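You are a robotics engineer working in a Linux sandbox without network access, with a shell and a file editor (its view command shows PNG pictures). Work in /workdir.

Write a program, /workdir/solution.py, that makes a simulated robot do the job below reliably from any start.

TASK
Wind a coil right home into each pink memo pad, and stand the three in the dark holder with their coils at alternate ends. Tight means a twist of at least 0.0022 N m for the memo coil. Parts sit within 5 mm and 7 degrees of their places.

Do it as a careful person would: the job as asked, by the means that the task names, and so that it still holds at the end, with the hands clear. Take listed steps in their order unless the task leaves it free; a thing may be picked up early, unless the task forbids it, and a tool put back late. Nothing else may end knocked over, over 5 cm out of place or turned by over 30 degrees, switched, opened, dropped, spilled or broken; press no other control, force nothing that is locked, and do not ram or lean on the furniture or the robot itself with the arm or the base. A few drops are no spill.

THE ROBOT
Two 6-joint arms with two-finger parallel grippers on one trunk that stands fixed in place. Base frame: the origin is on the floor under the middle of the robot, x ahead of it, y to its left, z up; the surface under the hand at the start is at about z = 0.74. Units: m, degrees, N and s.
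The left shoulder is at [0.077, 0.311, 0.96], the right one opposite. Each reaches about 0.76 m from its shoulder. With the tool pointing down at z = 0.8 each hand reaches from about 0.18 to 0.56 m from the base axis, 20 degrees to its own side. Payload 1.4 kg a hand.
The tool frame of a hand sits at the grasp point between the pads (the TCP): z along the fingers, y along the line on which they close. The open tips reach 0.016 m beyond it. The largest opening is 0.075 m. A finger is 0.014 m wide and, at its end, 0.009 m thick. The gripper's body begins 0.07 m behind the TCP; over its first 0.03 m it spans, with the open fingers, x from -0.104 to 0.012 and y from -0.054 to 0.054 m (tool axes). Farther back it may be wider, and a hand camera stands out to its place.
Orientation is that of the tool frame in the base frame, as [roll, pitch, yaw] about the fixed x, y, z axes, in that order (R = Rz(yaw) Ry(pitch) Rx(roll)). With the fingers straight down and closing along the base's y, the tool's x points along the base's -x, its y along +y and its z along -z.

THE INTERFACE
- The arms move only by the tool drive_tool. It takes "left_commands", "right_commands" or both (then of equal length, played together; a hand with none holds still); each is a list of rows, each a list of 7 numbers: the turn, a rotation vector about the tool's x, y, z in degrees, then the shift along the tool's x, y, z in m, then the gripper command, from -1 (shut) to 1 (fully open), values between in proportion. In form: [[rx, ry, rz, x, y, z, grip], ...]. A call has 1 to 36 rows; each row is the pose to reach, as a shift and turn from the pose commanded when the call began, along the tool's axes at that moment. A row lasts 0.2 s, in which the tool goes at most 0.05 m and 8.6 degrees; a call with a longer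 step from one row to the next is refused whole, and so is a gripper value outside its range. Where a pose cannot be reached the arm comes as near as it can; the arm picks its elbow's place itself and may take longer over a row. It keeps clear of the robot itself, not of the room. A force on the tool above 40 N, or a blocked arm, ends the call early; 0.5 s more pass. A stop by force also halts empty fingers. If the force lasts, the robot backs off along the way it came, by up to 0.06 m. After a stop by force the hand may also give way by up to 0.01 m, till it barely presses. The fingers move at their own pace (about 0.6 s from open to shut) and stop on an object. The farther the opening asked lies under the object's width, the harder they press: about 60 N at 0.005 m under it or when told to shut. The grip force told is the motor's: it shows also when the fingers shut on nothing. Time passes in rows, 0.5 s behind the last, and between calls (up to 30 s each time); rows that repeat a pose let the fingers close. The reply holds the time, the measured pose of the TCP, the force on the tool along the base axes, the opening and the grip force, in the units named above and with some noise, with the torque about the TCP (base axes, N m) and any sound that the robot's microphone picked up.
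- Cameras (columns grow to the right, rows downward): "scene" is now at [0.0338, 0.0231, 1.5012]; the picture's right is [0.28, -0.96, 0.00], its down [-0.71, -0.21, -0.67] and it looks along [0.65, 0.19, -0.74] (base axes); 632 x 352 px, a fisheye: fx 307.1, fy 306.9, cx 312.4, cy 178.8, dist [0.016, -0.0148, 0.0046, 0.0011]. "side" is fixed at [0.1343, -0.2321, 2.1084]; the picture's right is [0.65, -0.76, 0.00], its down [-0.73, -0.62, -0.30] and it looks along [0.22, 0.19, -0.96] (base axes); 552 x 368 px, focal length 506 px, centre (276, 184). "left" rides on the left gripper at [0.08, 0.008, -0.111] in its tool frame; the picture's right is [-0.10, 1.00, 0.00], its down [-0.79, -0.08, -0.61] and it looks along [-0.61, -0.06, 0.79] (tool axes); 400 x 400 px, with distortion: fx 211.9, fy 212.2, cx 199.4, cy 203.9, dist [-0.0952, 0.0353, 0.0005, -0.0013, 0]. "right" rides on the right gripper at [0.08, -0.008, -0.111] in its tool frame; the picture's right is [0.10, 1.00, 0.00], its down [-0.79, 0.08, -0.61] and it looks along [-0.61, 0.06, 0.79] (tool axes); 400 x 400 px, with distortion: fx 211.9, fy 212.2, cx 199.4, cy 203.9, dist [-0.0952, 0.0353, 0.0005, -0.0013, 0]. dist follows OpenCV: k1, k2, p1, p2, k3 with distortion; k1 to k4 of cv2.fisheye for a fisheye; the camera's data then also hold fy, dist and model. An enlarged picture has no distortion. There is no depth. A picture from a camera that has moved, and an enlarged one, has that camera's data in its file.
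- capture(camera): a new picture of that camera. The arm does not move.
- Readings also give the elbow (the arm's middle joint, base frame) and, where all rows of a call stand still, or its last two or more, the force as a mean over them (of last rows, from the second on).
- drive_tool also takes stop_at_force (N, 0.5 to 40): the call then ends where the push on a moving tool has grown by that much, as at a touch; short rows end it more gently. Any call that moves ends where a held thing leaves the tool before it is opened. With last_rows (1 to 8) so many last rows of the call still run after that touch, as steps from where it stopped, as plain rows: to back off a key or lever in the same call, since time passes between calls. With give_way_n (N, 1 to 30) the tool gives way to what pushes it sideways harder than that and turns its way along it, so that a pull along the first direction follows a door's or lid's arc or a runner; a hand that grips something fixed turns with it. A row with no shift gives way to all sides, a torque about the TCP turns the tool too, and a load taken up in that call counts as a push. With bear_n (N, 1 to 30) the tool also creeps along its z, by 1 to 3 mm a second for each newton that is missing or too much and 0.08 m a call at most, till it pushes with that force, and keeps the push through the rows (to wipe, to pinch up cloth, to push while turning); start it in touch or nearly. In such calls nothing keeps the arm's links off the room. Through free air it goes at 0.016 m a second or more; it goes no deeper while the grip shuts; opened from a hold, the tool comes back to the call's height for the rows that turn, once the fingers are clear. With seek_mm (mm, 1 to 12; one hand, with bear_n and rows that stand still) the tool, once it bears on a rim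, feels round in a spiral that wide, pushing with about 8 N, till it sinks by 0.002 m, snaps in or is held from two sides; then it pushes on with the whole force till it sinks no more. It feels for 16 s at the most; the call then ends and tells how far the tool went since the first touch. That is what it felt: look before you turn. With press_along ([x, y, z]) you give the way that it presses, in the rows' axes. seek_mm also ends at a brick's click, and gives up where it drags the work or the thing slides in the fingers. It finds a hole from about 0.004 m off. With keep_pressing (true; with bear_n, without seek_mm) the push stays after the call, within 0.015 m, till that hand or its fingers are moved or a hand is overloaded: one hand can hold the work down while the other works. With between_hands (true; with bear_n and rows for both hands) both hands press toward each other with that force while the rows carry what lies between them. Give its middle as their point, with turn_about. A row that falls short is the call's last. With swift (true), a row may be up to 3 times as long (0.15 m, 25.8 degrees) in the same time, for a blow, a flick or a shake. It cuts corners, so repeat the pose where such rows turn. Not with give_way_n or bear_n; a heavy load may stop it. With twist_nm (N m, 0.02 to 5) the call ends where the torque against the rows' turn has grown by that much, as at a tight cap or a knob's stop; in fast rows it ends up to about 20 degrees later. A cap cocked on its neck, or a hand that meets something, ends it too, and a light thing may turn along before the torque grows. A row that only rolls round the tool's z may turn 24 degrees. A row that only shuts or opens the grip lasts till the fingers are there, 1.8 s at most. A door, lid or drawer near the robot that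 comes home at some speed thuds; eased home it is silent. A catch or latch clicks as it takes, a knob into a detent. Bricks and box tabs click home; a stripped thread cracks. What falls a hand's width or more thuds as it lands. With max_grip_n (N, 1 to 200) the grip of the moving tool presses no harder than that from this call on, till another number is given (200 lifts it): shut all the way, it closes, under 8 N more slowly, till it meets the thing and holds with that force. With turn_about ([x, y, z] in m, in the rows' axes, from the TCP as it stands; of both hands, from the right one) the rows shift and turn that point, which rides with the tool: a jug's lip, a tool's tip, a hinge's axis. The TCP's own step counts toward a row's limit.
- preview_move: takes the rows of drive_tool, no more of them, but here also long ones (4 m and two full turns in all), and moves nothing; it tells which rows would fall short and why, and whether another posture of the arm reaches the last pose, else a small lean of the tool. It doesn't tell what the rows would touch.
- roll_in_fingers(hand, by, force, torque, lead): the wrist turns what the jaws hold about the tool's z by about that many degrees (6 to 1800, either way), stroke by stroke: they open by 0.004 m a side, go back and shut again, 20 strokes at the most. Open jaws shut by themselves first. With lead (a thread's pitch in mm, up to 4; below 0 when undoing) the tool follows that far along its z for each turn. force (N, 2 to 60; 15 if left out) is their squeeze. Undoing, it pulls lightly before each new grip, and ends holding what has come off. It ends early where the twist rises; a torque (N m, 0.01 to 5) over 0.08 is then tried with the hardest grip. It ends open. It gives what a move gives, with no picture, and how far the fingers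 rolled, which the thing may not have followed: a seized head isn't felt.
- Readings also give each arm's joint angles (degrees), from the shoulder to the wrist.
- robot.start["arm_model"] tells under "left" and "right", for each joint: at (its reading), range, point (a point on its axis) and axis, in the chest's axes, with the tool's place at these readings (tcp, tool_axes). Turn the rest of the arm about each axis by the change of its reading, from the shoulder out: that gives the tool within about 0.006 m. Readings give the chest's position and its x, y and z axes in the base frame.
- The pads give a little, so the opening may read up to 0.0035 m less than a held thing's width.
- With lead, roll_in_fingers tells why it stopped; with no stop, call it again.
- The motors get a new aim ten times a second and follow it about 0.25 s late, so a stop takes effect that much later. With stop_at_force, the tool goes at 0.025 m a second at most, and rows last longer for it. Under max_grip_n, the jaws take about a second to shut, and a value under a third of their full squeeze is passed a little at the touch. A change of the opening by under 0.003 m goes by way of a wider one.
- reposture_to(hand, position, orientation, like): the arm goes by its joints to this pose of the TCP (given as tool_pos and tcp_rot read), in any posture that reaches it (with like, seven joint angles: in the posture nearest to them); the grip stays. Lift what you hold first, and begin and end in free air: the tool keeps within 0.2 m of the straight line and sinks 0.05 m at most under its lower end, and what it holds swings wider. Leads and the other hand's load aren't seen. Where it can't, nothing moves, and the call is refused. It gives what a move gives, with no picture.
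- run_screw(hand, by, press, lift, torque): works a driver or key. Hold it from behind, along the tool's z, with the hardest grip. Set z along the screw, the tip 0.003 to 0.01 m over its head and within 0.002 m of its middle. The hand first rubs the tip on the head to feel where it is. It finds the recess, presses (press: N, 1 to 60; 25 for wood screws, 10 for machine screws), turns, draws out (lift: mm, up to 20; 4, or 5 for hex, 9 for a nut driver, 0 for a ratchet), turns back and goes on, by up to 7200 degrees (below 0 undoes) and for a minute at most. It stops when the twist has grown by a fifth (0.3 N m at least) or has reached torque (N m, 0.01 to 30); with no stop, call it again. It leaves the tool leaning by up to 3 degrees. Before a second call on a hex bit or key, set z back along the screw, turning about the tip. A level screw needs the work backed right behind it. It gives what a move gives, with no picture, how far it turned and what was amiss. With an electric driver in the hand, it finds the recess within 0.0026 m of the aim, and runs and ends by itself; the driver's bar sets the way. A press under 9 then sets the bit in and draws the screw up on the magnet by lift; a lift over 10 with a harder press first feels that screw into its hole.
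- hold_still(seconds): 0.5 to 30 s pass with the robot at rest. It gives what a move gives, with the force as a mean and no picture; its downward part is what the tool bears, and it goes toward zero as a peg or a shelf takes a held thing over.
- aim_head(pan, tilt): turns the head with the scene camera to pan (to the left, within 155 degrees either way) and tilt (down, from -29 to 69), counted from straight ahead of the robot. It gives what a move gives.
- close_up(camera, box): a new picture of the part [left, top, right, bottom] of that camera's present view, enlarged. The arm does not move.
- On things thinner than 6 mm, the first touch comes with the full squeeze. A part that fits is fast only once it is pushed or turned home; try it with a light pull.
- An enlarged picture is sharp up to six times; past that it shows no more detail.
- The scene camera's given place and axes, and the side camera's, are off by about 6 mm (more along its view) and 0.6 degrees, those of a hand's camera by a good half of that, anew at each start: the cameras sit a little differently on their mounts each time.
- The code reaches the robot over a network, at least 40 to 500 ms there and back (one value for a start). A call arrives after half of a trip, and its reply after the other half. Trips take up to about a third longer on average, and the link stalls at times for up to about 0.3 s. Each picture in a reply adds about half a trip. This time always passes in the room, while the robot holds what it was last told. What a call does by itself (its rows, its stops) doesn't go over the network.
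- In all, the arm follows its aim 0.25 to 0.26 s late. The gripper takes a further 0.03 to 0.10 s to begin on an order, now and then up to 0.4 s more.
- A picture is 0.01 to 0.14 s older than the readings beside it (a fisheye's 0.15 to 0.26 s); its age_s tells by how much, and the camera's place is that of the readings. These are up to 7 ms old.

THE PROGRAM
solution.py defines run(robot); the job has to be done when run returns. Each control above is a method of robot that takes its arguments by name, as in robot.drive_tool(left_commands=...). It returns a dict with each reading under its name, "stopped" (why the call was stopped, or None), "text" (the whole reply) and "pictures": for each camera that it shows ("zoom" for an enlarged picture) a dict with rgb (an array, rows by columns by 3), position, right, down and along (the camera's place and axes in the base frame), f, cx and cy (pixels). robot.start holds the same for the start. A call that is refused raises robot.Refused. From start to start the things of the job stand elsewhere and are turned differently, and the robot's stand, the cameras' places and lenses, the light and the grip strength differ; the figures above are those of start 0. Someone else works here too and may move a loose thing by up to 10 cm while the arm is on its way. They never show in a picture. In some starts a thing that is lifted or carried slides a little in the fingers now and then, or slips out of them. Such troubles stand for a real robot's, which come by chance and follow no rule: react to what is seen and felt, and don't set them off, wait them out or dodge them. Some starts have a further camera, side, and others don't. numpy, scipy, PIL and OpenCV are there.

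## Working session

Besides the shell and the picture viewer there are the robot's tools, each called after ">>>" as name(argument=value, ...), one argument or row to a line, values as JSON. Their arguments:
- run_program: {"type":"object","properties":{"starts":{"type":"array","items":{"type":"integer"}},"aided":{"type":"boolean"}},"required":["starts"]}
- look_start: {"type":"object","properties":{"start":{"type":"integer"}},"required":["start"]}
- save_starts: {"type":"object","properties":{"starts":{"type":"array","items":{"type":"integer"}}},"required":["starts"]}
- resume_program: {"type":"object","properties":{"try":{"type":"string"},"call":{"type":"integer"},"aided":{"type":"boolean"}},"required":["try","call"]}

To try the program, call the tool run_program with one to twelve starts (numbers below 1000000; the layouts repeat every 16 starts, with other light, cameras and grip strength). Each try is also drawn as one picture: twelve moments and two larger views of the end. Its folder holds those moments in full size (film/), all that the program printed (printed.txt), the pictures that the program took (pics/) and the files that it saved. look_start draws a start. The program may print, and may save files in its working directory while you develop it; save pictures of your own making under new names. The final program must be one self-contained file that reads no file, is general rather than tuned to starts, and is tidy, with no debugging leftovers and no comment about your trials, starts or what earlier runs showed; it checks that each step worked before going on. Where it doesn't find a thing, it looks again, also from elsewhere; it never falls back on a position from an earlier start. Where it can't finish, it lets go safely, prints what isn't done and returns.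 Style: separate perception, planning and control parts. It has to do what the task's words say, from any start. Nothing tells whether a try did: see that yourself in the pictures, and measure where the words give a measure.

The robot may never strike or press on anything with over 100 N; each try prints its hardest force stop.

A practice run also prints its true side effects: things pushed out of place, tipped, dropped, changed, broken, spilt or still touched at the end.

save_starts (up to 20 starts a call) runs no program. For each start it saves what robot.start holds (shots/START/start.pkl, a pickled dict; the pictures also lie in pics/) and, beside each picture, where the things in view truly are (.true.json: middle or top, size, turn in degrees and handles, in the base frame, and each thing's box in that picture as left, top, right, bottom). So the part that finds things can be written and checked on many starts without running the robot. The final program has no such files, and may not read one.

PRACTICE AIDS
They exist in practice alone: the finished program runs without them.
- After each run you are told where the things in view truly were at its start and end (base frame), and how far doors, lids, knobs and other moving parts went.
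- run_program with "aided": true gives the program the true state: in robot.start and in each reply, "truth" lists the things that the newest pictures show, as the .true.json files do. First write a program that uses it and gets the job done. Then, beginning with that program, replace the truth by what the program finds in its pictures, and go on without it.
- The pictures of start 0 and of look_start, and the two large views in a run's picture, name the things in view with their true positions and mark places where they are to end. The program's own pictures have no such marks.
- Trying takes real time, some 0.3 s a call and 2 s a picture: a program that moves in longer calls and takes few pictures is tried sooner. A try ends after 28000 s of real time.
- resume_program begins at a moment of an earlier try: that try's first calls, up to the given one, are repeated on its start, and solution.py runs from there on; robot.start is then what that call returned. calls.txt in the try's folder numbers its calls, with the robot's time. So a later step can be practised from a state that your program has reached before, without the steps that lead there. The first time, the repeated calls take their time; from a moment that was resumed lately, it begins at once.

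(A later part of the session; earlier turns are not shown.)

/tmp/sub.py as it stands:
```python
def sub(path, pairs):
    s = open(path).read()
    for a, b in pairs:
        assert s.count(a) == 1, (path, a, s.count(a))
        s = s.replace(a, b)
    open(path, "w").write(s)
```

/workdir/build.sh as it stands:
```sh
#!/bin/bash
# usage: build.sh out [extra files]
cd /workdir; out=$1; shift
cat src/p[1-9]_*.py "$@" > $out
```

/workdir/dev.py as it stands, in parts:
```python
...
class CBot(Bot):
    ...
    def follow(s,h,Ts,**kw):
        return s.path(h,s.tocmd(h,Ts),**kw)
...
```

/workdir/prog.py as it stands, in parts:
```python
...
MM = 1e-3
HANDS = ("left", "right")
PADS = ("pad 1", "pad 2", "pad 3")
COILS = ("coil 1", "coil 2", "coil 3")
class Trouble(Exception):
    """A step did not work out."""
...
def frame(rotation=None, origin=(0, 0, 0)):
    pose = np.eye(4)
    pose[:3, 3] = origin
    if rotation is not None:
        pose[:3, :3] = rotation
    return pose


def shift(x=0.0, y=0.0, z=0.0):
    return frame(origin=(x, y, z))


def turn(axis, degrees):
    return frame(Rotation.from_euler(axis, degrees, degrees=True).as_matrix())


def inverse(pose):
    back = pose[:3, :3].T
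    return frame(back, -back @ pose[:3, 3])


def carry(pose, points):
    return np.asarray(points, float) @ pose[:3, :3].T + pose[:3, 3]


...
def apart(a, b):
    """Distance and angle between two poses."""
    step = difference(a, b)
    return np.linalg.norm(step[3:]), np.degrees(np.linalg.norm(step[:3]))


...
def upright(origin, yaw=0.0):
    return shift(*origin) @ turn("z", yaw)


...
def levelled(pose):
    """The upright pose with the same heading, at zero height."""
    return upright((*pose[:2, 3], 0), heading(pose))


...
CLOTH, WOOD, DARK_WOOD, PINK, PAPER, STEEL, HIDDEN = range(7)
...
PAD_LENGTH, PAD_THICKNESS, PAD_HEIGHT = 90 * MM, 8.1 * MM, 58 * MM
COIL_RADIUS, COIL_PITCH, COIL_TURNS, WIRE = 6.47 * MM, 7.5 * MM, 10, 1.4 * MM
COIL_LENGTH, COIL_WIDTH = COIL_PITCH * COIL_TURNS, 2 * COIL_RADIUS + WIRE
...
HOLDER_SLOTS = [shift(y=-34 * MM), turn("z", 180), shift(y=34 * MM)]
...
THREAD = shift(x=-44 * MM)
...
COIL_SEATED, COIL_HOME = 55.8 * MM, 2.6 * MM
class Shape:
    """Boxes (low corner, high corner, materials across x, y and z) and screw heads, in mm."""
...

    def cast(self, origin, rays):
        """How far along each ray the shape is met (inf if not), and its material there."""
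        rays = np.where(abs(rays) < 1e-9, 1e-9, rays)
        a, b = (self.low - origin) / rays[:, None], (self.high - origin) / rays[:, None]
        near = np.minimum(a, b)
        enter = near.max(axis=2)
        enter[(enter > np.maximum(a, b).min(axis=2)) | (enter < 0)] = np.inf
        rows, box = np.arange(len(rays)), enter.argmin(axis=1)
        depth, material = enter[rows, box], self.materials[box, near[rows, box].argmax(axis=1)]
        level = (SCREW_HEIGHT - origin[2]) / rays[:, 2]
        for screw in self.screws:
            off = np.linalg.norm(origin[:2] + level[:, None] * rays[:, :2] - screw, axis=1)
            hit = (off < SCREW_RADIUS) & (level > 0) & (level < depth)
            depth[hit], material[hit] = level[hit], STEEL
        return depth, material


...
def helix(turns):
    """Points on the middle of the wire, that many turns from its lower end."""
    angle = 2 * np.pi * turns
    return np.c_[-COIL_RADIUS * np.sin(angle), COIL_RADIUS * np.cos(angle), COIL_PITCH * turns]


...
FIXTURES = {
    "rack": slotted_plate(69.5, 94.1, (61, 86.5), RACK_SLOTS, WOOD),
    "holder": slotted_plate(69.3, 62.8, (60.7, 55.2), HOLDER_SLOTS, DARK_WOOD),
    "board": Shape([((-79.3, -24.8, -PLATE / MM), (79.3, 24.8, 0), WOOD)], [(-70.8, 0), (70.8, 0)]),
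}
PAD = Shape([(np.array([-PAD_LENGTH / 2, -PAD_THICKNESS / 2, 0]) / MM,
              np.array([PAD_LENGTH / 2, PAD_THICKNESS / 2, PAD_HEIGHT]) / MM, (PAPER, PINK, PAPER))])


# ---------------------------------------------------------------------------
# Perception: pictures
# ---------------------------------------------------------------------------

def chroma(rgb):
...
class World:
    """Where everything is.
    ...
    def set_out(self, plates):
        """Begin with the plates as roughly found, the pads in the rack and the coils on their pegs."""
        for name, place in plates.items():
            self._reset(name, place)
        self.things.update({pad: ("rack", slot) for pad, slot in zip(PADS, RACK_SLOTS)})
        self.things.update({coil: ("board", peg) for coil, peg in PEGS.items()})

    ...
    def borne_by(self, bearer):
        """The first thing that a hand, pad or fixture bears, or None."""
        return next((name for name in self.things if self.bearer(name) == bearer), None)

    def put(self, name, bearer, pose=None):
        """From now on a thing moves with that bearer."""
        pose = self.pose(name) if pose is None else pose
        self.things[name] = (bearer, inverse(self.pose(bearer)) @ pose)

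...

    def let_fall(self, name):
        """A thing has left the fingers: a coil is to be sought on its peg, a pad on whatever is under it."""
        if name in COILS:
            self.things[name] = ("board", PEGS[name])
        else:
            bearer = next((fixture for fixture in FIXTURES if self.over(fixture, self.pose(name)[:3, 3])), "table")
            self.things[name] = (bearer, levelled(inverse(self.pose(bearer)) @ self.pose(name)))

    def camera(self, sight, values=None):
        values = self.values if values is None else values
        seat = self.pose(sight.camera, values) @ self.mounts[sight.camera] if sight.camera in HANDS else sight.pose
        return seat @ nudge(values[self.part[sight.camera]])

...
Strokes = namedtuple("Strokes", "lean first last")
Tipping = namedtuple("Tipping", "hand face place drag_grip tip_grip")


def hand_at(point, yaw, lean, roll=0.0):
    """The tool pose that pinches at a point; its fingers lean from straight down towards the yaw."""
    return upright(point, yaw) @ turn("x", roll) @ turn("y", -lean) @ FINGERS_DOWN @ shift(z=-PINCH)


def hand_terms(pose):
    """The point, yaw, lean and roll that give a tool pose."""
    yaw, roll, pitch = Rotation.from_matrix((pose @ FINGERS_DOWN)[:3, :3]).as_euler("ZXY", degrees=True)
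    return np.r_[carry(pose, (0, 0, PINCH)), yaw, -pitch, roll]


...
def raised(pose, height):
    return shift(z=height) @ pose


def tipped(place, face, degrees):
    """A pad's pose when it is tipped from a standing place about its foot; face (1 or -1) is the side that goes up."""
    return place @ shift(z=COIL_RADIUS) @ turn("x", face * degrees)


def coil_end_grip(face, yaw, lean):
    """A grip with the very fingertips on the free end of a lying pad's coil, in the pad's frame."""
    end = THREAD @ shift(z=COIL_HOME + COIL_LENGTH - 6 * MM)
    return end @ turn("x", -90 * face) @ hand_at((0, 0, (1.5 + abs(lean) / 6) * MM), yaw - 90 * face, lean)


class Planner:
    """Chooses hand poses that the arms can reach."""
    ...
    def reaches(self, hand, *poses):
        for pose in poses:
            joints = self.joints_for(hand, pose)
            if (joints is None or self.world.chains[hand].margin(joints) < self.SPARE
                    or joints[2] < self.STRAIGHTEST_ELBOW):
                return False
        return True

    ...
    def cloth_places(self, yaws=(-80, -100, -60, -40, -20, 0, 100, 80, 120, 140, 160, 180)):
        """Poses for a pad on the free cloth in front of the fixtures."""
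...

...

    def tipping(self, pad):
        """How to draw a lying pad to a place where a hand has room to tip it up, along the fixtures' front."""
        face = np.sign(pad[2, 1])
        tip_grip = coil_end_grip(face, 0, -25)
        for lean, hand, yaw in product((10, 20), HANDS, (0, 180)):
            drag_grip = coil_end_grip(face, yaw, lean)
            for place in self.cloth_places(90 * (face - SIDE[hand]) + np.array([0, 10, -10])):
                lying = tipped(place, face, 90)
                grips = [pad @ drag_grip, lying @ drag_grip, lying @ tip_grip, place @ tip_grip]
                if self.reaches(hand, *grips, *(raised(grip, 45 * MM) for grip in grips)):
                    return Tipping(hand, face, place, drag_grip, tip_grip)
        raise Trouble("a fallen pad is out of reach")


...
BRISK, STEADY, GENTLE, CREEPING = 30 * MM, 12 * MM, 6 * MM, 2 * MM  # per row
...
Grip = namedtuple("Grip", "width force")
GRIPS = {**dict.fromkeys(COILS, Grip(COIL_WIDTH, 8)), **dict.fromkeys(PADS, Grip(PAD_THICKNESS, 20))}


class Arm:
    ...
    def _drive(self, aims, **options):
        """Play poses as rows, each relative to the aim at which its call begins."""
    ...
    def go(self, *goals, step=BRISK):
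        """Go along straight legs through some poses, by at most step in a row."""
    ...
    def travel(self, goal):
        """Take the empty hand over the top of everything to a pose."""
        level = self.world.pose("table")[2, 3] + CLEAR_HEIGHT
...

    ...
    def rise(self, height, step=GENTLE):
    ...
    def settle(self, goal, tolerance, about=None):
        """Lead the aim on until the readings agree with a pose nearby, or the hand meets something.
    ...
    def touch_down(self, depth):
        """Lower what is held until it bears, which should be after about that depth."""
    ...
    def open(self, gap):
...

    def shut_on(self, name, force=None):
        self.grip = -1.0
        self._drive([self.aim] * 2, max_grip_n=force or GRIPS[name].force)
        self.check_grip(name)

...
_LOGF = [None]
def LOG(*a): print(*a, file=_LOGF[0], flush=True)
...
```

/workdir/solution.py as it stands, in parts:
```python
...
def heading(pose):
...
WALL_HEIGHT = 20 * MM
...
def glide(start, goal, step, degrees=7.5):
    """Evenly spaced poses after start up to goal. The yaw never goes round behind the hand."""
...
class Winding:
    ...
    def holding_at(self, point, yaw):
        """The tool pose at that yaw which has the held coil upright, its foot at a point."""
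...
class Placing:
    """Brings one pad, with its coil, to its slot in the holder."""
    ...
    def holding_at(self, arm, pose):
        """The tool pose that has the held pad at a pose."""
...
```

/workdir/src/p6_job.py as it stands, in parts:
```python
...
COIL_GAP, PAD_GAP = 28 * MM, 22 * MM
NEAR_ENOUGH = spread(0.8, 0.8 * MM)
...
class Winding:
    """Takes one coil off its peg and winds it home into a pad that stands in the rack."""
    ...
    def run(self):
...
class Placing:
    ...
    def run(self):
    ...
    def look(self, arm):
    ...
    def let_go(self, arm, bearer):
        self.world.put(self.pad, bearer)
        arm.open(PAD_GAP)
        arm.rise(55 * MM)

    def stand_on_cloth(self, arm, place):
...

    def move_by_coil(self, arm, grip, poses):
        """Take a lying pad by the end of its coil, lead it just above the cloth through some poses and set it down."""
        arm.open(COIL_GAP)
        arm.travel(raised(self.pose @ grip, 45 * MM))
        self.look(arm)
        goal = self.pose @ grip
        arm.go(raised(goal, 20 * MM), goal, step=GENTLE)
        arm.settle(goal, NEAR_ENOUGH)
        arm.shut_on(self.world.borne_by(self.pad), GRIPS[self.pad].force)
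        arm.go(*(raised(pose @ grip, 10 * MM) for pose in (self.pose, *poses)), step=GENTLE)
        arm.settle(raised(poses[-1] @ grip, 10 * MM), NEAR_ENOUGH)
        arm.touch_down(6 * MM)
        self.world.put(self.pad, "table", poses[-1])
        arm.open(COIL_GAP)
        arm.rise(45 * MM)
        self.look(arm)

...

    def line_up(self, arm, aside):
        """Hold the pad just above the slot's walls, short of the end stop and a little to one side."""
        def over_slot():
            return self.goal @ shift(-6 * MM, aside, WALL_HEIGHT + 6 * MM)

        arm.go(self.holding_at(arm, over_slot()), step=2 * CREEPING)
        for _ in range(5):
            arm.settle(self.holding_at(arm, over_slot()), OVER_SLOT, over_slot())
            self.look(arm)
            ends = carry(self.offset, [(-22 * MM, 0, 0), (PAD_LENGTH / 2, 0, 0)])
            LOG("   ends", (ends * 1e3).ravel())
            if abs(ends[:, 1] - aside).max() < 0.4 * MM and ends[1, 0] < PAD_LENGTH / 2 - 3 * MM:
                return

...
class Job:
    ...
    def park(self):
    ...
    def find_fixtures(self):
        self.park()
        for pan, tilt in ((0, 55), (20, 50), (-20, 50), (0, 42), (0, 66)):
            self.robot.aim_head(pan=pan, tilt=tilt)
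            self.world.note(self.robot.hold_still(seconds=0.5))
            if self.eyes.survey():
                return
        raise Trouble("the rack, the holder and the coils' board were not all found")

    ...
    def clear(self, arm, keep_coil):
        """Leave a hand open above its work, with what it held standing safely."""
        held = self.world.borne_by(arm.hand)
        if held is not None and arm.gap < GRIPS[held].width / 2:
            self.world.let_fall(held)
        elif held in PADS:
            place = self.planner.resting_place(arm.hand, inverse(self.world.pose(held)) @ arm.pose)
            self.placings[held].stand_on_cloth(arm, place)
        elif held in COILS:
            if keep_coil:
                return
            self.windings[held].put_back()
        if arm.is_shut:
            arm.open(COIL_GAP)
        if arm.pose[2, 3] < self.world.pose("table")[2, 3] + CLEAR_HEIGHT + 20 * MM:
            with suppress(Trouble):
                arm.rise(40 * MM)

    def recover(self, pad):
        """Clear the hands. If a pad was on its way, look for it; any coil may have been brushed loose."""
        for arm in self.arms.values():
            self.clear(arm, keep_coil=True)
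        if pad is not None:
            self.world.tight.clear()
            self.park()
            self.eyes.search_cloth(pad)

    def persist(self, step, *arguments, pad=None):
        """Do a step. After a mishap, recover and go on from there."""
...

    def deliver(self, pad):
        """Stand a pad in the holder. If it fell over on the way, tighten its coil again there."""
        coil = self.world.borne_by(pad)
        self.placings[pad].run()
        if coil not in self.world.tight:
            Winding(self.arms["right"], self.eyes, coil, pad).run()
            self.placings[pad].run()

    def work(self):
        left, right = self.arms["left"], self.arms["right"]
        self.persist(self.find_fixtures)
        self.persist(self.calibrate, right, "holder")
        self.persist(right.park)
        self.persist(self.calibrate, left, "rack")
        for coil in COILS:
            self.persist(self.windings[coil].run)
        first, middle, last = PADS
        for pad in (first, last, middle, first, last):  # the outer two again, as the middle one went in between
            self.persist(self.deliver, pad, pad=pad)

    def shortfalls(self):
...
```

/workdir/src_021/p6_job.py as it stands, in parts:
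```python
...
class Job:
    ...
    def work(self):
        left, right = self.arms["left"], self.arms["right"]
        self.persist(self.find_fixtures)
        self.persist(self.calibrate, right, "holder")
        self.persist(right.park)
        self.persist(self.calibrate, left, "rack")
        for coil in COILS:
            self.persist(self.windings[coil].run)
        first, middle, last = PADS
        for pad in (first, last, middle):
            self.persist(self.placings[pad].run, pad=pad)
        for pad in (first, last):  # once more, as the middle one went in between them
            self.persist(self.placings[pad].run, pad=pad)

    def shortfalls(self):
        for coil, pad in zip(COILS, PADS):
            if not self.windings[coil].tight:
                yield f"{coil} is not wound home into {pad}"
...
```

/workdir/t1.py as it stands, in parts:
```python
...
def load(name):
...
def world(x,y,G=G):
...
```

```bash
cd /workdir && cat runs/021_start36/printed.txt | cut -c1-250 | head -12; grep -n "SOUND\|stopped\|left the\|slipp" runs/021_start36/log.txt | head; n=$(grep -n "SOUND" runs/021_start36/log.txt | head -1 | cut -d: -f1); sed -n "$((n-14)),$((n+8))p" runs/021_start36/log.txt | grep -v "fit \|observe" | cut -c1-260; python3 slides.py 2>&1 | tail -30 | cut -c1-160
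```

```text
FAULT none
Trying again: the right arm was stopped: stopped in row 10 (right hand): the held thing left the tool; the commanded pose is now the measured one
Trying again: pad 2 was not found
Trying again: pad 2 was not found
Giving up: pad 2 was not found
Not done: pad 2 does not stand in its place in the holder
real 1192 s
1336:      drive right 16 deg [-1.42 -1.26 49.98] mm [-15.49 123.95   0.19] [-0.4  1.2  1.2] 0.0 stopped in row 10 (right hand): the held thing left the tool; the commanded pose is now the measured onesed: invalid option -- '1'
Usage: sed [OPTION]... {script-only-if-no-other-script} [input-file]...

  -n, --quiet, --silent
                 suppress automatic printing of pattern space
      --debug
                 annotate program execution
  -e script, --expression=script
                 add the script to the commands to be executed
  -f script-file, --file=script-file
                 add the contents of script-file to the commands to be executed
  --follow-symlinks
                 follow symlinks when processing in place
  -i[SUFFIX], --in-place[=SUFFIX]
                 edit files in place (makes backup if SUFFIX supplied)
  -l N, --line-length=N
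                 specify the desired line-wrap length for the 'l' command
  --posix
                 disable all GNU extensions.
  -E, -r, --regexp-extended
                 use extended regular expressions in the script
                 (for portability use POSIX -E).
  -s, --separate
                 consider files as separate rather than as a single,
                 continuous long stream.
      --sandbox
                 operate in sandbox mode (disable e/r/w commands).
  -u, --unbuffered
                 load minimal amounts of data from the input files and flush
                 the output buffers more often
  -z, --null-data
                 separate lines by NUL characters
      --help     display this help and exit
      --version  output version information and exit

If no -e, --expression, -f, or --file option is given, then the first
non-option argument is taken as the sed script to interpret.  All
remaining arguments are names of input files; if no input files are
specified, then the standard input is read.

GNU sed home page: <https://www.gnu.org/software/sed/>.
General help using GNU software: <https://www.gnu.org/gethelp/>.
```

```bash
cd /workdir && sed -n "1322,1350p" runs/021_start36/log.txt | grep -v "fit \|observe" | cut -c1-330; ls runs/021_start36 runs/021_start36/film; head -5 slides.py
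```

```text
        truth  pad [0.515, -0.254, 0.781] y0.0 t0 f0.752;  pad [0.35, 0.022, 0.769] y-79.0 t0 f0.74;  pad [0.513, -0.186, 0.781] y0.0 t0 f0.752; coil [0.471, -0.254, 0.792] y-70.0 t0 f0.754; coil [0.342, 0.065, 0.78] y-149.0 t0 f0.742; coil [0.469, -0.186, 0.792] y-70.0 t0 f0.754
   see pad 2 deg [ 0.27 -0.05  0.05] mm [-0.32 -0.56 -0.48]
      drive right 11 deg [ 0.03  0.12 -0.07] mm [0.55 0.93 2.01] [-0.2  0.1  0.3] 0.0276 
      drive right 2 deg [ 0.03  0.12 -0.07] mm [-0.17  0.58  1.31] [ 0.5 -0.3  0.9] 0.0276 
      drive right 2 deg [ 0.03  0.12 -0.07] mm [0.13 0.58 1.11] [-0.1  -0.24  0.04] 0.0076 
      drive right 10 deg [-0.12  0.08  0.02] mm [-0.29  0.45 -1.46] [ 1.5  0.5 -1. ] 0.0076 
      drive right 16 deg [-1.42 -1.26 49.98] mm [-15.49 123.95   0.19] [-0.4  1.2  1.2] 0.0 stopped in row 10 (right hand): the held thing left the tool; the commanded pose is now the measured one
      drive right 2 deg [0. 0. 0.] mm [-0.7  0.1 -0.6] [0.37 0.24 0.2 ] 0.0279 
      drive right 8 deg [0. 0. 0.] mm [-1.93 -1.4  -1.48] [ 0.   0.6 -0.3] 0.0279 
      drive left 4 deg [ 0.02 -0.05  0.02] mm [-0.22  0.98  0.07] [-0.41  0.15  0.05] 0.0225 
      drive right 16 deg [ 0.08 -0.07 -0.15] mm [-2.48 -2.18  1.5 ] [-0.95  0.1  -0.33] 0.0279 
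      #508 capture {'camera': 'scene'}
      #509 close_up {'camera': 'scene', 'box': [286, 176, 421, 310]}
        truth  pad [0.515, -0.254, 0.781] y0.0 t0 f0.752;  pad [0.396, -0.027, 0.75] y-91.0 t81 f0.74;  pad [0.513, -0.186, 0.781] y0.0 t0 f0.752; coil [0.471, -0.254, 0.792] y-70.0 t0 f0.754; coil [0.408, 0.016, 0.753] y-113.0 t81 f0.738; coil [0.469, -0.186, 0.792] y-70.0 t0 f0.754
   search pad 2 None
      drive left 4 deg [-0.08 -0.05 -0.08] mm [-0.12  0.58 -0.23] [0.46 0.23 0.2 ] 0.0225 
take pad 2 right [  0.     0.     0.04 180.    10.     0.  ]
      drive right 2 deg [ 0.08 -0.07 -0.05] mm [-2.38 -2.18  1.5 ] [-0.75  0.23 -0.26] 0.0279 
      drive right 17 deg [-0.23 -0.   -0.26] mm [-0.47 -2.26 -0.12] [-0.7  0.5  0.8] 0.0279 
      #513 capture {'camera': 'right'}
      #514 close_up {'camera': 'right', 'box': [115, 65, 281, 231]}
runs/021_start36:
calls.txt
film.png
log.txt
printed.txt
snaps.pkl
solution.py
import sys,pickle,numpy as np,glob,re
from scipy.spatial.transform import Rotation as R
for d in sys.argv[1:]:
  for f in sorted(glob.glob(f'runs/{d}*/tape.pkl'),key=lambda s:int(re.search(r'start(\d+)',s).group(1))):
    t=pickle.load(open(f,'rb')); out=[]ls: cannot access 'runs/021_start36/film': No such file or directory
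```

```bash
cd /workdir && python3 - <<'E'
import sys; sys.path.insert(0,'/tmp')
from sub import sub
sub('src/p1_geometry.py',[
('''              np.array([PAD_LENGTH / 2, PAD_THICKNESS / 2, PAD_HEIGHT]) / MM, (PAPER, PINK, PAPER))])
''','''              np.array([PAD_LENGTH / 2, PAD_THICKNESS / 2, PAD_HEIGHT]) / MM, (PAPER, PINK, PAPER))])

# The room that an open hand needs behind its fingertips, in the tool frame: fingers, body, camera.
HAND_ROOM = Shape([((-55, -52, -35), (12, 52, -15), STEEL), ((-108, -59, -150), (17, 59, -35), STEEL),
                   ((17, -35, -150), (105, 35, -85), STEEL)])
TRUNK_FRONT = 0.155
'''),
('''    def cast(self, origin, rays):''','''    def holds_any(self, points):
        return ((points[:, None] > self.low) & (points[:, None] < self.high)).all(axis=2).any()

    def cast(self, origin, rays):'''),
])
sub('src/p3_world.py',[
('''    def let_fall(self, name):''','''    def obstacles(self, pad):
        """Points all over the fixtures and the loose things, but for one pad and its coil."""
        outlines = {**{name: shape.points for name, shape in FIXTURES.items()}, **dict.fromkeys(PADS, PAD.points),
                    **dict.fromkeys(COILS, helix(np.arange(0, COIL_TURNS, 0.25)))}
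        return np.vstack([carry(self.pose(name), points) for name, points in outlines.items()
                          if name not in (pad, self.borne_by(pad))])

    def let_fall(self, name):'''),
('''            self.things[name] = (bearer, levelled(inverse(self.pose(bearer)) @ self.pose(name)))
''','''            self.things[name] = (bearer, levelled(inverse(self.pose(bearer)) @ self.pose(name)))
            self.tight.clear()  # its fall may have turned any coil
'''),
])
sub('src/p4_planning.py',[
('''Tipping = namedtuple("Tipping", "hand face place drag_grip tip_grip")
''','''Move = namedtuple("Move", "hand grip path")  # the grip in a pad's frame, and the poses that the pad goes through
'''),
('''    return place @ shift(z=COIL_RADIUS) @ turn("x", face * degrees)


def coil_end_grip(face, yaw, lean):
    """A grip with the very fingertips on the free end of a lying pad's coil, in the pad's frame."""
    end = THREAD @ shift(z=COIL_HOME + COIL_LENGTH - 6 * MM)
    return end @ turn("x", -90 * face) @ hand_at((0, 0, (1.5 + abs(lean) / 6) * MM), yaw - 90 * face, lean)
''','''    return place @ shift(z=COIL_RADIUS * np.sin(np.radians(degrees))) @ turn("x", face * degrees)


def coil_end_grip(face):
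    """A grip with the very fingertips on the free end of a lying pad's coil, leaning back for the tip."""
    end = THREAD @ shift(z=COIL_HOME + COIL_LENGTH - 6 * MM)
    return end @ turn("x", -90 * face) @ hand_at((0, 0, 5.5 * MM), -90 * face, -25)


def edge_grip(face, yaw, lean):
    """A grip with the very fingertips on the foot and the top edge of a lying pad."""
    return shift(z=PAD_HEIGHT / 2) @ turn("x", -90 * face) @ hand_at((0, 0, (5.5 + lean / 12) * MM), yaw, lean)
'''),
])
s=open('src/p4_planning.py').read()
s=s[:s.index('    def tipping(self, pad):')]+'''    def can_make(self, move, obstacles):
        """Whether a hand reaches along a move and above it, clear of obstacles and of the robot's trunk."""
        poses = [raised(pose @ move.grip, height) for pose, height in product(move.path, (0, 45 * MM))]
        return all(carry(pose, HAND_ROOM.points)[:, 0].min() > TRUNK_FRONT
                   and not HAND_ROOM.holds_any(carry(inverse(pose), obstacles))
                   for pose in poses) and self.reaches(move.hand, *poses)

    def tipping(self, pad, obstacles):
        """The move that tips a pad up on its foot where it lies, or None."""
        face, place = np.sign(pad[2, 1]), self.world.pose("table") @ levelled(pad)
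        distance, angle = apart(pad, tipped(place, face, 90))
        if distance > 6 * MM or angle > 6:
            return None
        path = [pad] + [tipped(place, face, degrees) for degrees in (70, 50, 30, 15, 0)]
        moves = (Move(hand, coil_end_grip(face), path) for hand in HANDS)
        return next((move for move in moves if self.can_make(move, obstacles)), None)

    def shifting(self, pad, obstacles):
        """The move that takes a lying pad to where it can be tipped up or, failing that, turns it half way."""
        face = np.sign(pad[2, 1])
        along = [tipped(place, face, 90) for place in self.cloth_places((0, 180, 20, -20, 160, -160))]
        across = [tipped(place, face, 90) for place in self.cloth_places((90, -90))]
        goals = [goal for goal in along if self.tipping(goal, obstacles)] + across
        for goal, lean, hand, yaw in product(goals, (0, 15, 30), HANDS, (0, 180)):
            move = Move(hand, edge_grip(face, yaw, lean), [pad, goal])
            if self.can_make(move, obstacles):
                return move
        raise Trouble("a fallen pad is out of reach")
'''
open('src/p4_planning.py','w').write(s)
sub('src/p5_control.py',[
('''GRIPS = {**dict.fromkeys(COILS, Grip(COIL_WIDTH, 8)), **dict.fromkeys(PADS, Grip(PAD_THICKNESS, 20))}
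''','''GRIPS = {**dict.fromkeys(COILS, Grip(COIL_WIDTH, 8)), **dict.fromkeys(PADS, Grip(PAD_THICKNESS, 20)),
         "the fallen pad": Grip(PAD_HEIGHT, 20), "the fallen pad's coil": Grip(COIL_WIDTH, 20)}
'''),
('''    def shut_on(self, name, force=None):
        self.grip = -1.0
        self._drive([self.aim] * 2, max_grip_n=force or GRIPS[name].force)
''','''    def release(self):
        self.open(self.gap + 14 * MM)

    def shut_on(self, name):
        self.grip = -1.0
        self._drive([self.aim] * 2, max_grip_n=GRIPS[name].force)
'''),
])
s=open('src/p6_job.py').read()
a=s.index('    def move_by_coil('); b=s.index('    def line_up(')
s=s[:a]+s[b:]
s=s.replace('''    def line_up(self, arm, aside):''','''    def take_lying(self, move, name):
        """Shut a hand on the fallen pad or on its coil; gives that hand's arm."""
        arm = self.arms[move.hand]
        LOG("lying", name, move.hand, hand_terms(self.pose @ move.grip), hand_terms(move.path[-1] @ move.grip))
        arm.open(GRIPS[name].width + 12 * MM)
        arm.travel(raised(self.pose @ move.grip, 45 * MM))
        self.look(arm)
        goal = self.pose @ move.grip
        arm.go(goal @ shift(z=-25 * MM), goal, step=GENTLE)
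        arm.settle(goal, NEAR_ENOUGH)
        arm.shut_on(name)
        return arm

    def leave_lying(self, arm, pose):
        """Set the fallen pad down at a pose, let go and measure it."""
        arm.touch_down(2 * MM)
        self.world.put(self.pad, "table", pose)
        arm.release()
        arm.rise(45 * MM)
        self.look(arm)
        arm.park()

    def stand_up(self):
        """Lay the fallen pad where a hand has room, and tip it up on its foot by the end of its coil."""
        self.world.tight.clear()
        obstacles = self.world.obstacles(self.pad)
        for _ in range(3):
            move = self.planner.tipping(self.pose, obstacles)
            if move is not None:
                arm = self.take_lying(move, "the fallen pad's coil")
                place = self.world.pose("table") @ levelled(self.pose)
                move = self.planner.tipping(self.pose, obstacles) or move
                arm.go(*(raised(pose @ move.grip, 2 * MM) for pose in move.path), step=GENTLE)
                self.leave_lying(arm, move.path[-1])
                return
            move = self.planner.shifting(self.pose, obstacles)
            arm = self.take_lying(move, "the fallen pad")
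            arm.rise(25 * MM)
            goal = move.path[-1] @ move.grip
            arm.go(raised(goal, 25 * MM), raised(goal, 4 * MM), step=STEADY)
            self.leave_lying(arm, move.path[-1])
        raise Trouble(f"{self.pad} cannot be stood up")

    def line_up(self, arm, aside):''')
open('src/p6_job.py','w').write(s)
sub('src/p6_job.py',[
('''                place = self.world.pose("table") @ levelled(self.pose)
''',''),
('''        arm.open(PAD_GAP)
        arm.rise(55 * MM)
''','''        arm.release()
        arm.rise(55 * MM)
'''),
('''        if arm.is_shut:
            arm.open(COIL_GAP)
''','''        if arm.is_shut:
            arm.release()
'''),
('''        """Clear the hands. If a pad was on its way, look for it; any coil may have been brushed loose."""''','''        """Clear the hands and, if a pad was on its way, look for it."""'''),
('''            self.world.tight.clear()
            self.park()
''','''            self.park()
'''),
('''    def deliver(self, pad):
        """Stand a pad in the holder. If it fell over on the way, tighten its coil again there."""
        coil = self.world.borne_by(pad)
        self.placings[pad].run()
        if coil not in self.world.tight:
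            Winding(self.arms["right"], self.eyes, coil, pad).run()
            self.placings[pad].run()

''',''),
('''        for pad in (first, last, middle, first, last):  # the outer two again, as the middle one went in between
            self.persist(self.deliver, pad, pad=pad)
''','''        for pad in (first, last, middle):
            self.persist(self.placings[pad].run, pad=pad)
        for coil, pad in zip(COILS, PADS):
            if coil not in self.world.tight:
                self.persist(Winding(right, self.eyes, coil, pad).run)
        for pad in PADS:  # the work on its neighbours may have shifted a pad
            self.persist(self.placings[pad].run, pad=pad)
'''),
])
E
cat > reach4.py <<'E'
import pickle, glob, time, sys, numpy as np, prog
from prog import *
prog._LOGF[0] = open('/dev/null','w')
st = pickle.load(open('shots/0/start.pkl','rb'))
rng=np.random.default_rng(int(sys.argv[1]))
from collections import Counter
for X,Y in ((0.515,0.03),(0.515,0.13),(0.465,0.18)):
  C=Counter()
  for rep in range(14):
    w = World(st); pl = Planner(w)
    w.set_out({"rack":(X,Y,0),"holder":(X,Y-0.3,0),"board":(X+.01,Y+.17,0)})
    for c,p in zip(COILS,PADS): w.things[c]=(p,THREAD@shift(z=COIL_HOME))
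    for h in HANDS: w.values[w.part[h+" joints"]]=np.radians(rng.normal(0,1.5,6))
    k=rng.integers(3); order=(0,2,1)
    for j in order[:k]: w.things[PADS[j]]=("holder",HOLDER_SLOTS[j])
    name=PADS[order[k]]
    y=rng.uniform(Y-0.33,Y+(-0.055,0.055,0)[k]); yaw=rng.choice([0,-30,-60,-80,-130,180] if k==2 else [0,0,-30,-60])+rng.normal(0,10); face=rng.choice([-1,1])
    pose=tipped(upright((X-0.15+rng.normal(0,.01),y,0.74),yaw),face,90)
    obs=w.obstacles(name); seq=''; t=time.time()
    for _ in range(3):
        m=pl.tipping(pose,obs)
        if m: seq+='T'+m.hand[0]; break
        try: m=pl.shifting(pose,obs)
        except Trouble: seq+='!'; break
        seq+='S'+m.hand[0]+'%d '%round(hand_terms(m.path[-1]@m.grip)[4]); pose=m.path[-1]
    C[seq]+=1
    if 'T' not in seq: print("   fail",X,Y,name,round(y,3),round(yaw),face,seq)
  print(X,Y,dict(C),"%.1fs"%(time.time()-t))
E
./dv.sh && nproc && (for i in 0 1 2; do timeout 550 python3 reach4.py $i > /tmp/r4_$i.txt 2>&1 & done; wait; cat /tmp/r4_?.txt)
```

```text
2
0.515 0.03 {'Sr0 Tl': 5, 'Sr0 Tr': 3, 'Sl0 Tl': 5, 'Sl0 Tr': 1} 1.3s
0.515 0.13 {'Sl0 Tl': 4, 'Sr0 Tl': 2, 'Sl30 Tr': 2, 'Sr0 Tr': 1, 'Sr15 Tl': 2, 'Sl0 Tr': 3} 1.4s
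0.465 0.18 {'Sr0 Tl': 7, 'Sl0 Tl': 3, 'Sl0 Tr': 2, 'Tr': 1, 'Sr15 Tl': 1} 0.6s
0.515 0.03 {'Sl0 Tr': 2, 'Sl30 Tl': 1, 'Sr0 Tr': 4, 'Sr0 Tl': 4, 'Sr15 Tr': 1, 'Sl0 Tl': 2} 1.4s
0.515 0.13 {'Sr0 Tl': 4, 'Sl15 Tr': 3, 'Sl0 Tl': 2, 'Sl0 Tr': 3, 'Sr15 Tl': 1, 'Tl': 1} 1.4s
0.465 0.18 {'Sl0 Tr': 6, 'Tl': 1, 'Sl0 Tl': 5, 'Sr0 Tl': 2} 0.6s
0.515 0.03 {'Sr0 Tr': 3, 'Sr30 Tr': 2, 'Tr': 3, 'Sr0 Tl': 4, 'Sl0 Tr': 1, 'Sr30 Tl': 1} 0.1s
0.515 0.13 {'Sr0 Tl': 6, 'Sl0 Tl': 5, 'Tr': 1, 'Sl30 Tr': 1, 'Sl0 Tr': 1} 1.5s
0.465 0.18 {'Sl0 Tl': 4, 'Sl0 Tr': 4, 'Tr': 2, 'Tl': 3, 'Sr0 Tl': 1} 0.1s
```

```bash
cd /workdir && cat > src/faults2.py <<'E'

# ---- development only: a drop on each pad's way ----
def _drop(arm):
    arm.open(24 * MM); arm.grip = -1.0; arm._drive([arm.aim] * 4)
    raise Trouble("injected drop")
def _inject(robot):
    rng = np.random.default_rng(int(abs(robot.start["right_tool_pos"][0]) * 1e6) + SEED)
    old = Placing.bring_over; count = {}
    nth = {pad: (0 if pad == "pad 1" else int(rng.integers(2))) for pad in PADS}
    def bring_over(self, arm, place):
        count[self.pad] = count.get(self.pad, -1) + 1
        if count[self.pad] != nth[self.pad]: return old(self, arm, place)
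        front, _, level = self.world.pose("rack")[:3, 3] + (-0.14, 0, WALL_HEIGHT + 18 * MM)
        legs = [upright((min(pose[0, 3], front), pose[1, 3], level), heading(pose)) for pose in (self.pose, place)]
        arm.rise(level - self.pose[2, 3])
        kind = rng.choice(KINDS); part = rng.uniform(0.05, 0.95)
        if kind == "tip":
            a, b = (hand_terms(self.holding_at(arm, p)) for p in legs)
            t = a + part * (b - a); roll = rng.choice([-20, 20])
            LOG("FAULT tip", self.pad, part, roll)
            arm.go(self.holding_at(arm, legs[0]), hand_at(t[:3], t[3], t[4], t[5] + roll), step=20 * MM)
            _drop(arm)
        poses = [arm.pose]
        for goal in legs + [raised(place, level - place[2, 3])]: poses += glide(poses[-1], self.holding_at(arm, goal), 20 * MM)
        k = int(part * (len(poses) - 1)) + 1
        LOG("FAULT slip", self.pad, k, len(poses), hand_terms(poses[k]))
        real = arm.robot
        class R:
            def drive_tool(s, **kw):
                key = arm.hand + "_commands"; rows = kw[key]
                for row in rows[max(0, len(rows) - 5):]: row[6] = 2 * 13 / 75 - 1
                return real.drive_tool(**kw)
        if k > 5: arm.follow(poses[1:k - 3]); first = k - 3
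        else: first = 1
        arm.robot = R()
        try: arm.follow(poses[first:k + 4])
        finally: arm.robot = real
        arm._drive([arm.aim] * 4)
        raise Trouble("injected slip" if arm.gap < 4 * MM else "injected slide")
    Placing.bring_over = bring_over
_run_dev = run
def run(robot):
    _inject(robot); _run_dev(robot)
SEED = 0; KINDS = ["tip", "slip"]
E
./build.sh solution.py src/dev.py src/faults2.py && python3 -c "import ast;ast.parse(open('solution.py').read())" && df -h /workdir | tail -1
```

```text
/dev/vda        252G  3.2G   78G   4% /
```

>>> run_program(
  starts=[0,1,2,3,4,5,10,12,13,14,15,22],
  aided=true,
)

```text
start 0: the program ran to its end; ended at 2084 s after 983 calls; force stops 0; side effects: none; picture: runs/027_start0/film.png
truly, at the start (base frame, m): punched memo pad middle [0.515, -0.025, 0.781], turned 0.0 degrees; punched memo pad middle [0.515, 0.03, 0.781], turned 0.0 degrees; punched memo pad middle [0.515, 0.085, 0.781], turned 0.0 degrees; memo coil middle [0.475, 0.2, 0.79], turned -90.0 degrees; memo coil middle [0.525, 0.2, 0.79], turned -90.0 degrees; memo coil middle [0.575, 0.2, 0.79], turned -90.0 degrees
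truly, at the end (base frame, m): punched memo pad middle [0.516, -0.304, 0.781], turned -1.0 degrees; punched memo pad middle [0.515, -0.27, 0.781], turned 179.0 degrees; punched memo pad middle [0.514, -0.236, 0.781], turned -1.0 degrees; memo coil middle [0.472, -0.303, 0.792], turned -91.0 degrees; memo coil middle [0.559, -0.271, 0.792], turned 110.0 degrees; memo coil middle [0.47, -0.235, 0.792], turned -31.0 degrees
Trying again: injected drop
Trying again: injected drop
Trying again: injected slip
Trying again: pad 2 is not between the fingers
Done: three bound pads stand in the holder.
real 2332 s

start 1: the program ran to its end; ended at 1897 s after 769 calls; force stops 0; side effects: none; picture: runs/027_start1/film.png
truly, at the start (base frame, m): punched memo pad middle [0.515, -0.025, 0.781], turned 0.0 degrees; punched memo pad middle [0.515, 0.03, 0.781], turned 0.0 degrees; punched memo pad middle [0.515, 0.085, 0.781], turned 0.0 degrees; memo coil middle [0.475, 0.2, 0.79], turned -90.0 degrees; memo coil middle [0.525, 0.2, 0.79], turned -90.0 degrees; memo coil middle [0.575, 0.2, 0.79], turned -90.0 degrees
truly, at the end (base frame, m): punched memo pad middle [0.516, -0.304, 0.781], turned -1.0 degrees; punched memo pad middle [0.515, -0.271, 0.781], turned 180.0 degrees; punched memo pad middle [0.514, -0.236, 0.781], turned -1.0 degrees; memo coil middle [0.472, -0.303, 0.792], turned -90.0 degrees; memo coil middle [0.559, -0.271, 0.792], turned 111.0 degrees; memo coil middle [0.47, -0.235, 0.792], turned -67.0 degrees
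Trying again: injected slip
Trying again: injected slip
Trying again: injected drop
Done: three bound pads stand in the holder.
real 1967 s

start 2: the program ran to its end; ended at 2229 s after 839 calls; force stops 0; side effects: none; picture: runs/027_start2/film.png
truly, at the start (base frame, m): punched memo pad middle [0.515, 0.025, 0.781], turned 0.0 degrees; punched memo pad middle [0.515, 0.08, 0.781], turned 0.0 degrees; punched memo pad middle [0.515, 0.135, 0.781], turned 0.0 degrees; memo coil middle [0.475, 0.25, 0.79], turned -90.0 degrees; memo coil middle [0.525, 0.25, 0.79], turned -90.0 degrees; memo coil middle [0.575, 0.25, 0.79], turned -90.0 degrees
truly, at the end (base frame, m): punched memo pad middle [0.514, -0.255, 0.781], turned 0.0 degrees; punched memo pad middle [0.517, -0.22, 0.781], turned 179.0 degrees; punched memo pad middle [0.516, -0.186, 0.781], turned -1.0 degrees; memo coil middle [0.47, -0.255, 0.792], turned -65.0 degrees; memo coil middle [0.561, -0.221, 0.792], turned 110.0 degrees; memo coil middle [0.472, -0.185, 0.792], turned -52.0 degrees
Trying again: injected slip
Trying again: injected drop
Trying again: pad 3 was not found
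Trying again: injected drop
Trying again: coil 3 stopped before it was home
Done: three bound pads stand in the holder.
real 2324 s

start 3: the program ran to its end; ended at 1211 s after 449 calls; force stops 0; side effects: none; picture: runs/027_start3/film.png
truly, at the start (base frame, m): punched memo pad middle [0.515, 0.075, 0.781], turned 0.0 degrees; punched memo pad middle [0.515, 0.13, 0.781], turned 0.0 degrees; punched memo pad middle [0.515, 0.185, 0.781], turned 0.0 degrees; memo coil middle [0.475, 0.3, 0.79], turned -90.0 degrees; memo coil middle [0.525, 0.3, 0.79], turned -90.0 degrees; memo coil middle [0.575, 0.3, 0.79], turned -90.0 degrees
truly, at the end (base frame, m): punched memo pad middle [0.513, -0.204, 0.781], turned 0.0 degrees; punched memo pad middle [0.512, 0.13, 0.781], turned 0.0 degrees; punched memo pad middle [0.432, 0.164, 0.754], turned 9.0 degrees; memo coil middle [0.469, -0.204, 0.792], turned -69.0 degrees; memo coil middle [0.468, 0.13, 0.792], turned -70.0 degrees; memo coil middle [0.39, 0.146, 0.748], turned 6.0 degrees
Trying again: injected drop
Trying again: injected slip
Trying again: pad 3 was not found
Trying again: a fallen pad is out of reach
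Trying again: a fallen pad is out of reach
Giving up: a fallen pad is out of reach
Not done: coil 1 is not wound home into pad 1; coil 2 is not wound home into pad 2; pad 2 does not stand in its place in the holder; coil 3 is not wound home into pad 3; pad 3 does not stand in its place in the holder
real 1278 s

start 4: the program ran to its end; ended at 1631 s after 673 calls; force stops 0; side effects: none; picture: runs/027_start4/film.png
truly, at the start (base frame, m): punched memo pad middle [0.515, 0.025, 0.781], turned 0.0 degrees; punched memo pad middle [0.515, 0.08, 0.781], turned 0.0 degrees; punched memo pad middle [0.515, 0.135, 0.781], turned 0.0 degrees; memo coil middle [0.475, 0.25, 0.79], turned -90.0 degrees; memo coil middle [0.525, 0.25, 0.79], turned -90.0 degrees; memo coil middle [0.575, 0.25, 0.79], turned -90.0 degrees
truly, at the end (base frame, m): punched memo pad middle [0.516, -0.254, 0.781], turned 0.0 degrees; punched memo pad middle [0.515, -0.22, 0.781], turned 179.0 degrees; punched memo pad middle [0.516, -0.186, 0.781], turned -1.0 degrees; memo coil middle [0.472, -0.254, 0.792], turned -70.0 degrees; memo coil middle [0.559, -0.221, 0.792], turned 110.0 degrees; memo coil middle [0.472, -0.185, 0.792], turned -71.0 degrees
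Trying again: injected drop
Trying again: injected drop
Trying again: injected slip
Done: three bound pads stand in the holder.
real 1783 s

start 5: the program ran to its end; ended at 2253 s after 966 calls; force stops 0; side effects: none; picture: runs/027_start5/film.png
truly, at the start (base frame, m): punched memo pad middle [0.515, 0.025, 0.781], turned 0.0 degrees; punched memo pad middle [0.515, 0.08, 0.781], turned 0.0 degrees; punched memo pad middle [0.515, 0.135, 0.781], turned 0.0 degrees; memo coil middle [0.475, 0.25, 0.79], turned -90.0 degrees; memo coil middle [0.525, 0.25, 0.79], turned -90.0 degrees; memo coil middle [0.575, 0.25, 0.79], turned -90.0 degrees
truly, at the end (base frame, m): punched memo pad middle [0.515, -0.254, 0.781], turned -1.0 degrees; punched memo pad middle [0.516, -0.22, 0.781], turned 179.0 degrees; punched memo pad middle [0.515, -0.186, 0.781], turned -1.0 degrees; memo coil middle [0.471, -0.253, 0.792], turned -70.0 degrees; memo coil middle [0.56, -0.221, 0.792], turned 112.0 degrees; memo coil middle [0.471, -0.186, 0.792], turned -70.0 degrees
Trying again: injected drop
Trying again: pad 1 cannot be stood up
Trying again: the left arm was stopped: stopped in row 6 (left hand): the held thing left the tool; the commanded pose is now the measured one
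Trying again: injected slip
Trying again: injected drop
Trying again: pad 2 cannot be stood up
Trying again: the left arm was stopped: stopped in row 6 (left hand): the held thing left the tool; the commanded pose is now the measured one
Done: three bound pads stand in the holder.
real 2356 s

start 10: the program ran to its end; ended at 1393 s after 507 calls; force stops 0; side effects: none; picture: runs/027_start10/film.png
truly, at the start (base frame, m): punched memo pad middle [0.465, 0.125, 0.781], turned 0.0 degrees; punched memo pad middle [0.465, 0.18, 0.781], turned 0.0 degrees; punched memo pad middle [0.465, 0.235, 0.781], turned 0.0 degrees; memo coil middle [0.425, 0.35, 0.79], turned -90.0 degrees; memo coil middle [0.475, 0.35, 0.79], turned -90.0 degrees; memo coil middle [0.525, 0.35, 0.79], turned -90.0 degrees
truly, at the end (base frame, m): punched memo pad middle [0.464, -0.154, 0.781], turned 0.0 degrees; punched memo pad middle [0.465, 0.18, 0.781], turned -1.0 degrees; punched memo pad middle [0.34, 0.236, 0.769], turned 0.0 degrees; memo coil middle [0.42, -0.154, 0.792], turned -70.0 degrees; memo coil middle [0.421, 0.181, 0.792], turned -71.0 degrees; memo coil middle [0.296, 0.237, 0.78], turned -70.0 degrees
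Trying again: injected slip
Trying again: injected slip
Trying again: pad 3 was not found
Trying again: pad 3 was not found
Trying again: pad 3 was not found
Giving up: pad 3 was not found
Not done: coil 1 is not wound home into pad 1; coil 2 is not wound home into pad 2; pad 2 does not stand in its place in the holder; coil 3 is not wound home into pad 3; pad 3 does not stand in its place in the holder
real 1427 s

start 12: the program ran to its end; ended at 2034 s after 898 calls; force stops 0; side effects: none; picture: runs/027_start12/film.png
truly, at the start (base frame, m): punched memo pad middle [0.515, -0.025, 0.781], turned 0.0 degrees; punched memo pad middle [0.515, 0.03, 0.781], turned 0.0 degrees; punched memo pad middle [0.515, 0.085, 0.781], turned 0.0 degrees; memo coil middle [0.475, 0.2, 0.79], turned -90.0 degrees; memo coil middle [0.525, 0.2, 0.79], turned -90.0 degrees; memo coil middle [0.575, 0.2, 0.79], turned -90.0 degrees
truly, at the end (base frame, m): punched memo pad middle [0.515, -0.304, 0.781], turned -1.0 degrees; punched memo pad middle [0.514, -0.27, 0.781], turned 179.0 degrees; punched memo pad middle [0.513, -0.236, 0.781], turned 1.0 degrees; memo coil middle [0.471, -0.303, 0.792], turned -80.0 degrees; memo coil middle [0.558, -0.271, 0.792], turned 111.0 degrees; memo coil middle [0.469, -0.237, 0.797], turned 163.0 degrees
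Trying again: injected drop
Trying again: injected drop
Trying again: pad 3 is not between the fingers
Trying again: injected drop
Trying again: coil 2 stopped before it was home
Trying again: coil 2 stopped before it was home
Trying again: coil 2 stopped before it was home
Trying again: coil 2 stopped before it was home
Giving up: coil 2 stopped before it was home
Not done: coil 2 is not wound home into pad 2; coil 3 is not wound home into pad 3
real 2297 s

start 13: the program ran to its end; ended at 1835 s after 773 calls; force stops 0; side effects: none; picture: runs/027_start13/film.png
truly, at the start (base frame, m): punched memo pad middle [0.465, 0.125, 0.781], turned 0.0 degrees; punched memo pad middle [0.465, 0.18, 0.781], turned 0.0 degrees; punched memo pad middle [0.465, 0.235, 0.781], turned 0.0 degrees; memo coil middle [0.425, 0.35, 0.79], turned -90.0 degrees; memo coil middle [0.475, 0.35, 0.79], turned -90.0 degrees; memo coil middle [0.525, 0.35, 0.79], turned -90.0 degrees
truly, at the end (base frame, m): punched memo pad middle [0.464, -0.154, 0.781], turned -1.0 degrees; punched memo pad middle [0.464, -0.12, 0.781], turned 179.0 degrees; punched memo pad middle [0.462, -0.086, 0.781], turned -1.0 degrees; memo coil middle [0.42, -0.153, 0.792], turned -70.0 degrees; memo coil middle [0.508, -0.121, 0.792], turned 110.0 degrees; memo coil middle [0.418, -0.085, 0.792], turned -70.0 degrees
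Trying again: injected slip
Trying again: injected drop
Trying again: injected drop
Done: three bound pads stand in the holder.
real 2064 s

start 14: the program ran to its end; ended at 1994 s after 729 calls; force stops 0; side effects: none; picture: runs/027_start14/film.png
truly, at the start (base frame, m): punched memo pad middle [0.515, 0.075, 0.781], turned 0.0 degrees; punched memo pad middle [0.515, 0.13, 0.781], turned 0.0 degrees; punched memo pad middle [0.515, 0.185, 0.781], turned 0.0 degrees; memo coil middle [0.475, 0.3, 0.79], turned -90.0 degrees; memo coil middle [0.525, 0.3, 0.79], turned -90.0 degrees; memo coil middle [0.575, 0.3, 0.79], turned -90.0 degrees
truly, at the end (base frame, m): punched memo pad middle [0.513, -0.203, 0.781], turned 0.0 degrees; punched memo pad middle [0.516, -0.17, 0.781], turned -180.0 degrees; punched memo pad middle [0.513, -0.135, 0.781], turned 0.0 degrees; memo coil middle [0.469, -0.203, 0.792], turned -69.0 degrees; memo coil middle [0.56, -0.17, 0.792], turned 111.0 degrees; memo coil middle [0.469, -0.135, 0.792], turned -70.0 degrees
Trying again: injected slip
Trying again: pad 3 is not between the fingers
Trying again: injected drop
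Trying again: injected slip
Done: three bound pads stand in the holder.
real 2046 s

start 15: the program ran to its end; ended at 1965 s after 760 calls; force stops 0; side effects: none; picture: runs/027_start15/film.png
truly, at the start (base frame, m): punched memo pad middle [0.465, 0.125, 0.781], turned 0.0 degrees; punched memo pad middle [0.465, 0.18, 0.781], turned 0.0 degrees; punched memo pad middle [0.465, 0.235, 0.781], turned 0.0 degrees; memo coil middle [0.425, 0.35, 0.79], turned -90.0 degrees; memo coil middle [0.475, 0.35, 0.79], turned -90.0 degrees; memo coil middle [0.525, 0.35, 0.79], turned -90.0 degrees
truly, at the end (base frame, m): punched memo pad middle [0.466, -0.154, 0.781], turned 0.0 degrees; punched memo pad middle [0.466, -0.12, 0.781], turned 180.0 degrees; punched memo pad middle [0.465, -0.086, 0.781], turned -1.0 degrees; memo coil middle [0.422, -0.154, 0.792], turned -69.0 degrees; memo coil middle [0.51, -0.12, 0.792], turned 111.0 degrees; memo coil middle [0.421, -0.086, 0.792], turned -70.0 degrees
Trying again: injected slip
Trying again: injected drop
Trying again: injected drop
Done: three bound pads stand in the holder.
real 2046 s

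start 22: the program ran to its end; ended at 1249 s after 475 calls; force stops 0; side effects: none; picture: runs/027_start22/film.png
truly, at the start (base frame, m): punched memo pad middle [0.515, 0.025, 0.781], turned 0.0 degrees; punched memo pad middle [0.515, 0.08, 0.781], turned 0.0 degrees; punched memo pad middle [0.515, 0.135, 0.781], turned 0.0 degrees; memo coil middle [0.475, 0.25, 0.79], turned -90.0 degrees; memo coil middle [0.525, 0.25, 0.79], turned -90.0 degrees; memo coil middle [0.575, 0.25, 0.79], turned -90.0 degrees
truly, at the end (base frame, m): punched memo pad middle [0.37, 0.002, 0.769], turned 0.0 degrees; punched memo pad middle [0.51, 0.08, 0.781], turned -1.0 degrees; punched memo pad middle [0.506, 0.135, 0.781], turned -1.0 degrees; memo coil middle [0.326, 0.002, 0.78], turned -68.0 degrees; memo coil middle [0.466, 0.081, 0.792], turned -66.0 degrees; memo coil middle [0.462, 0.136, 0.792], turned -32.0 degrees
Trying again: injected slip
Trying again: pad 1 was not found
Trying again: pad 1 was not found
Trying again: pad 1 was not found
Giving up: pad 1 was not found
Not done: coil 1 is not wound home into pad 1; pad 1 does not stand in its place in the holder; coil 2 is not wound home into pad 2; pad 2 does not stand in its place in the holder; coil 3 is not wound home into pad 3; pad 3 does not stand in its place in the holder
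real 1273 s
```

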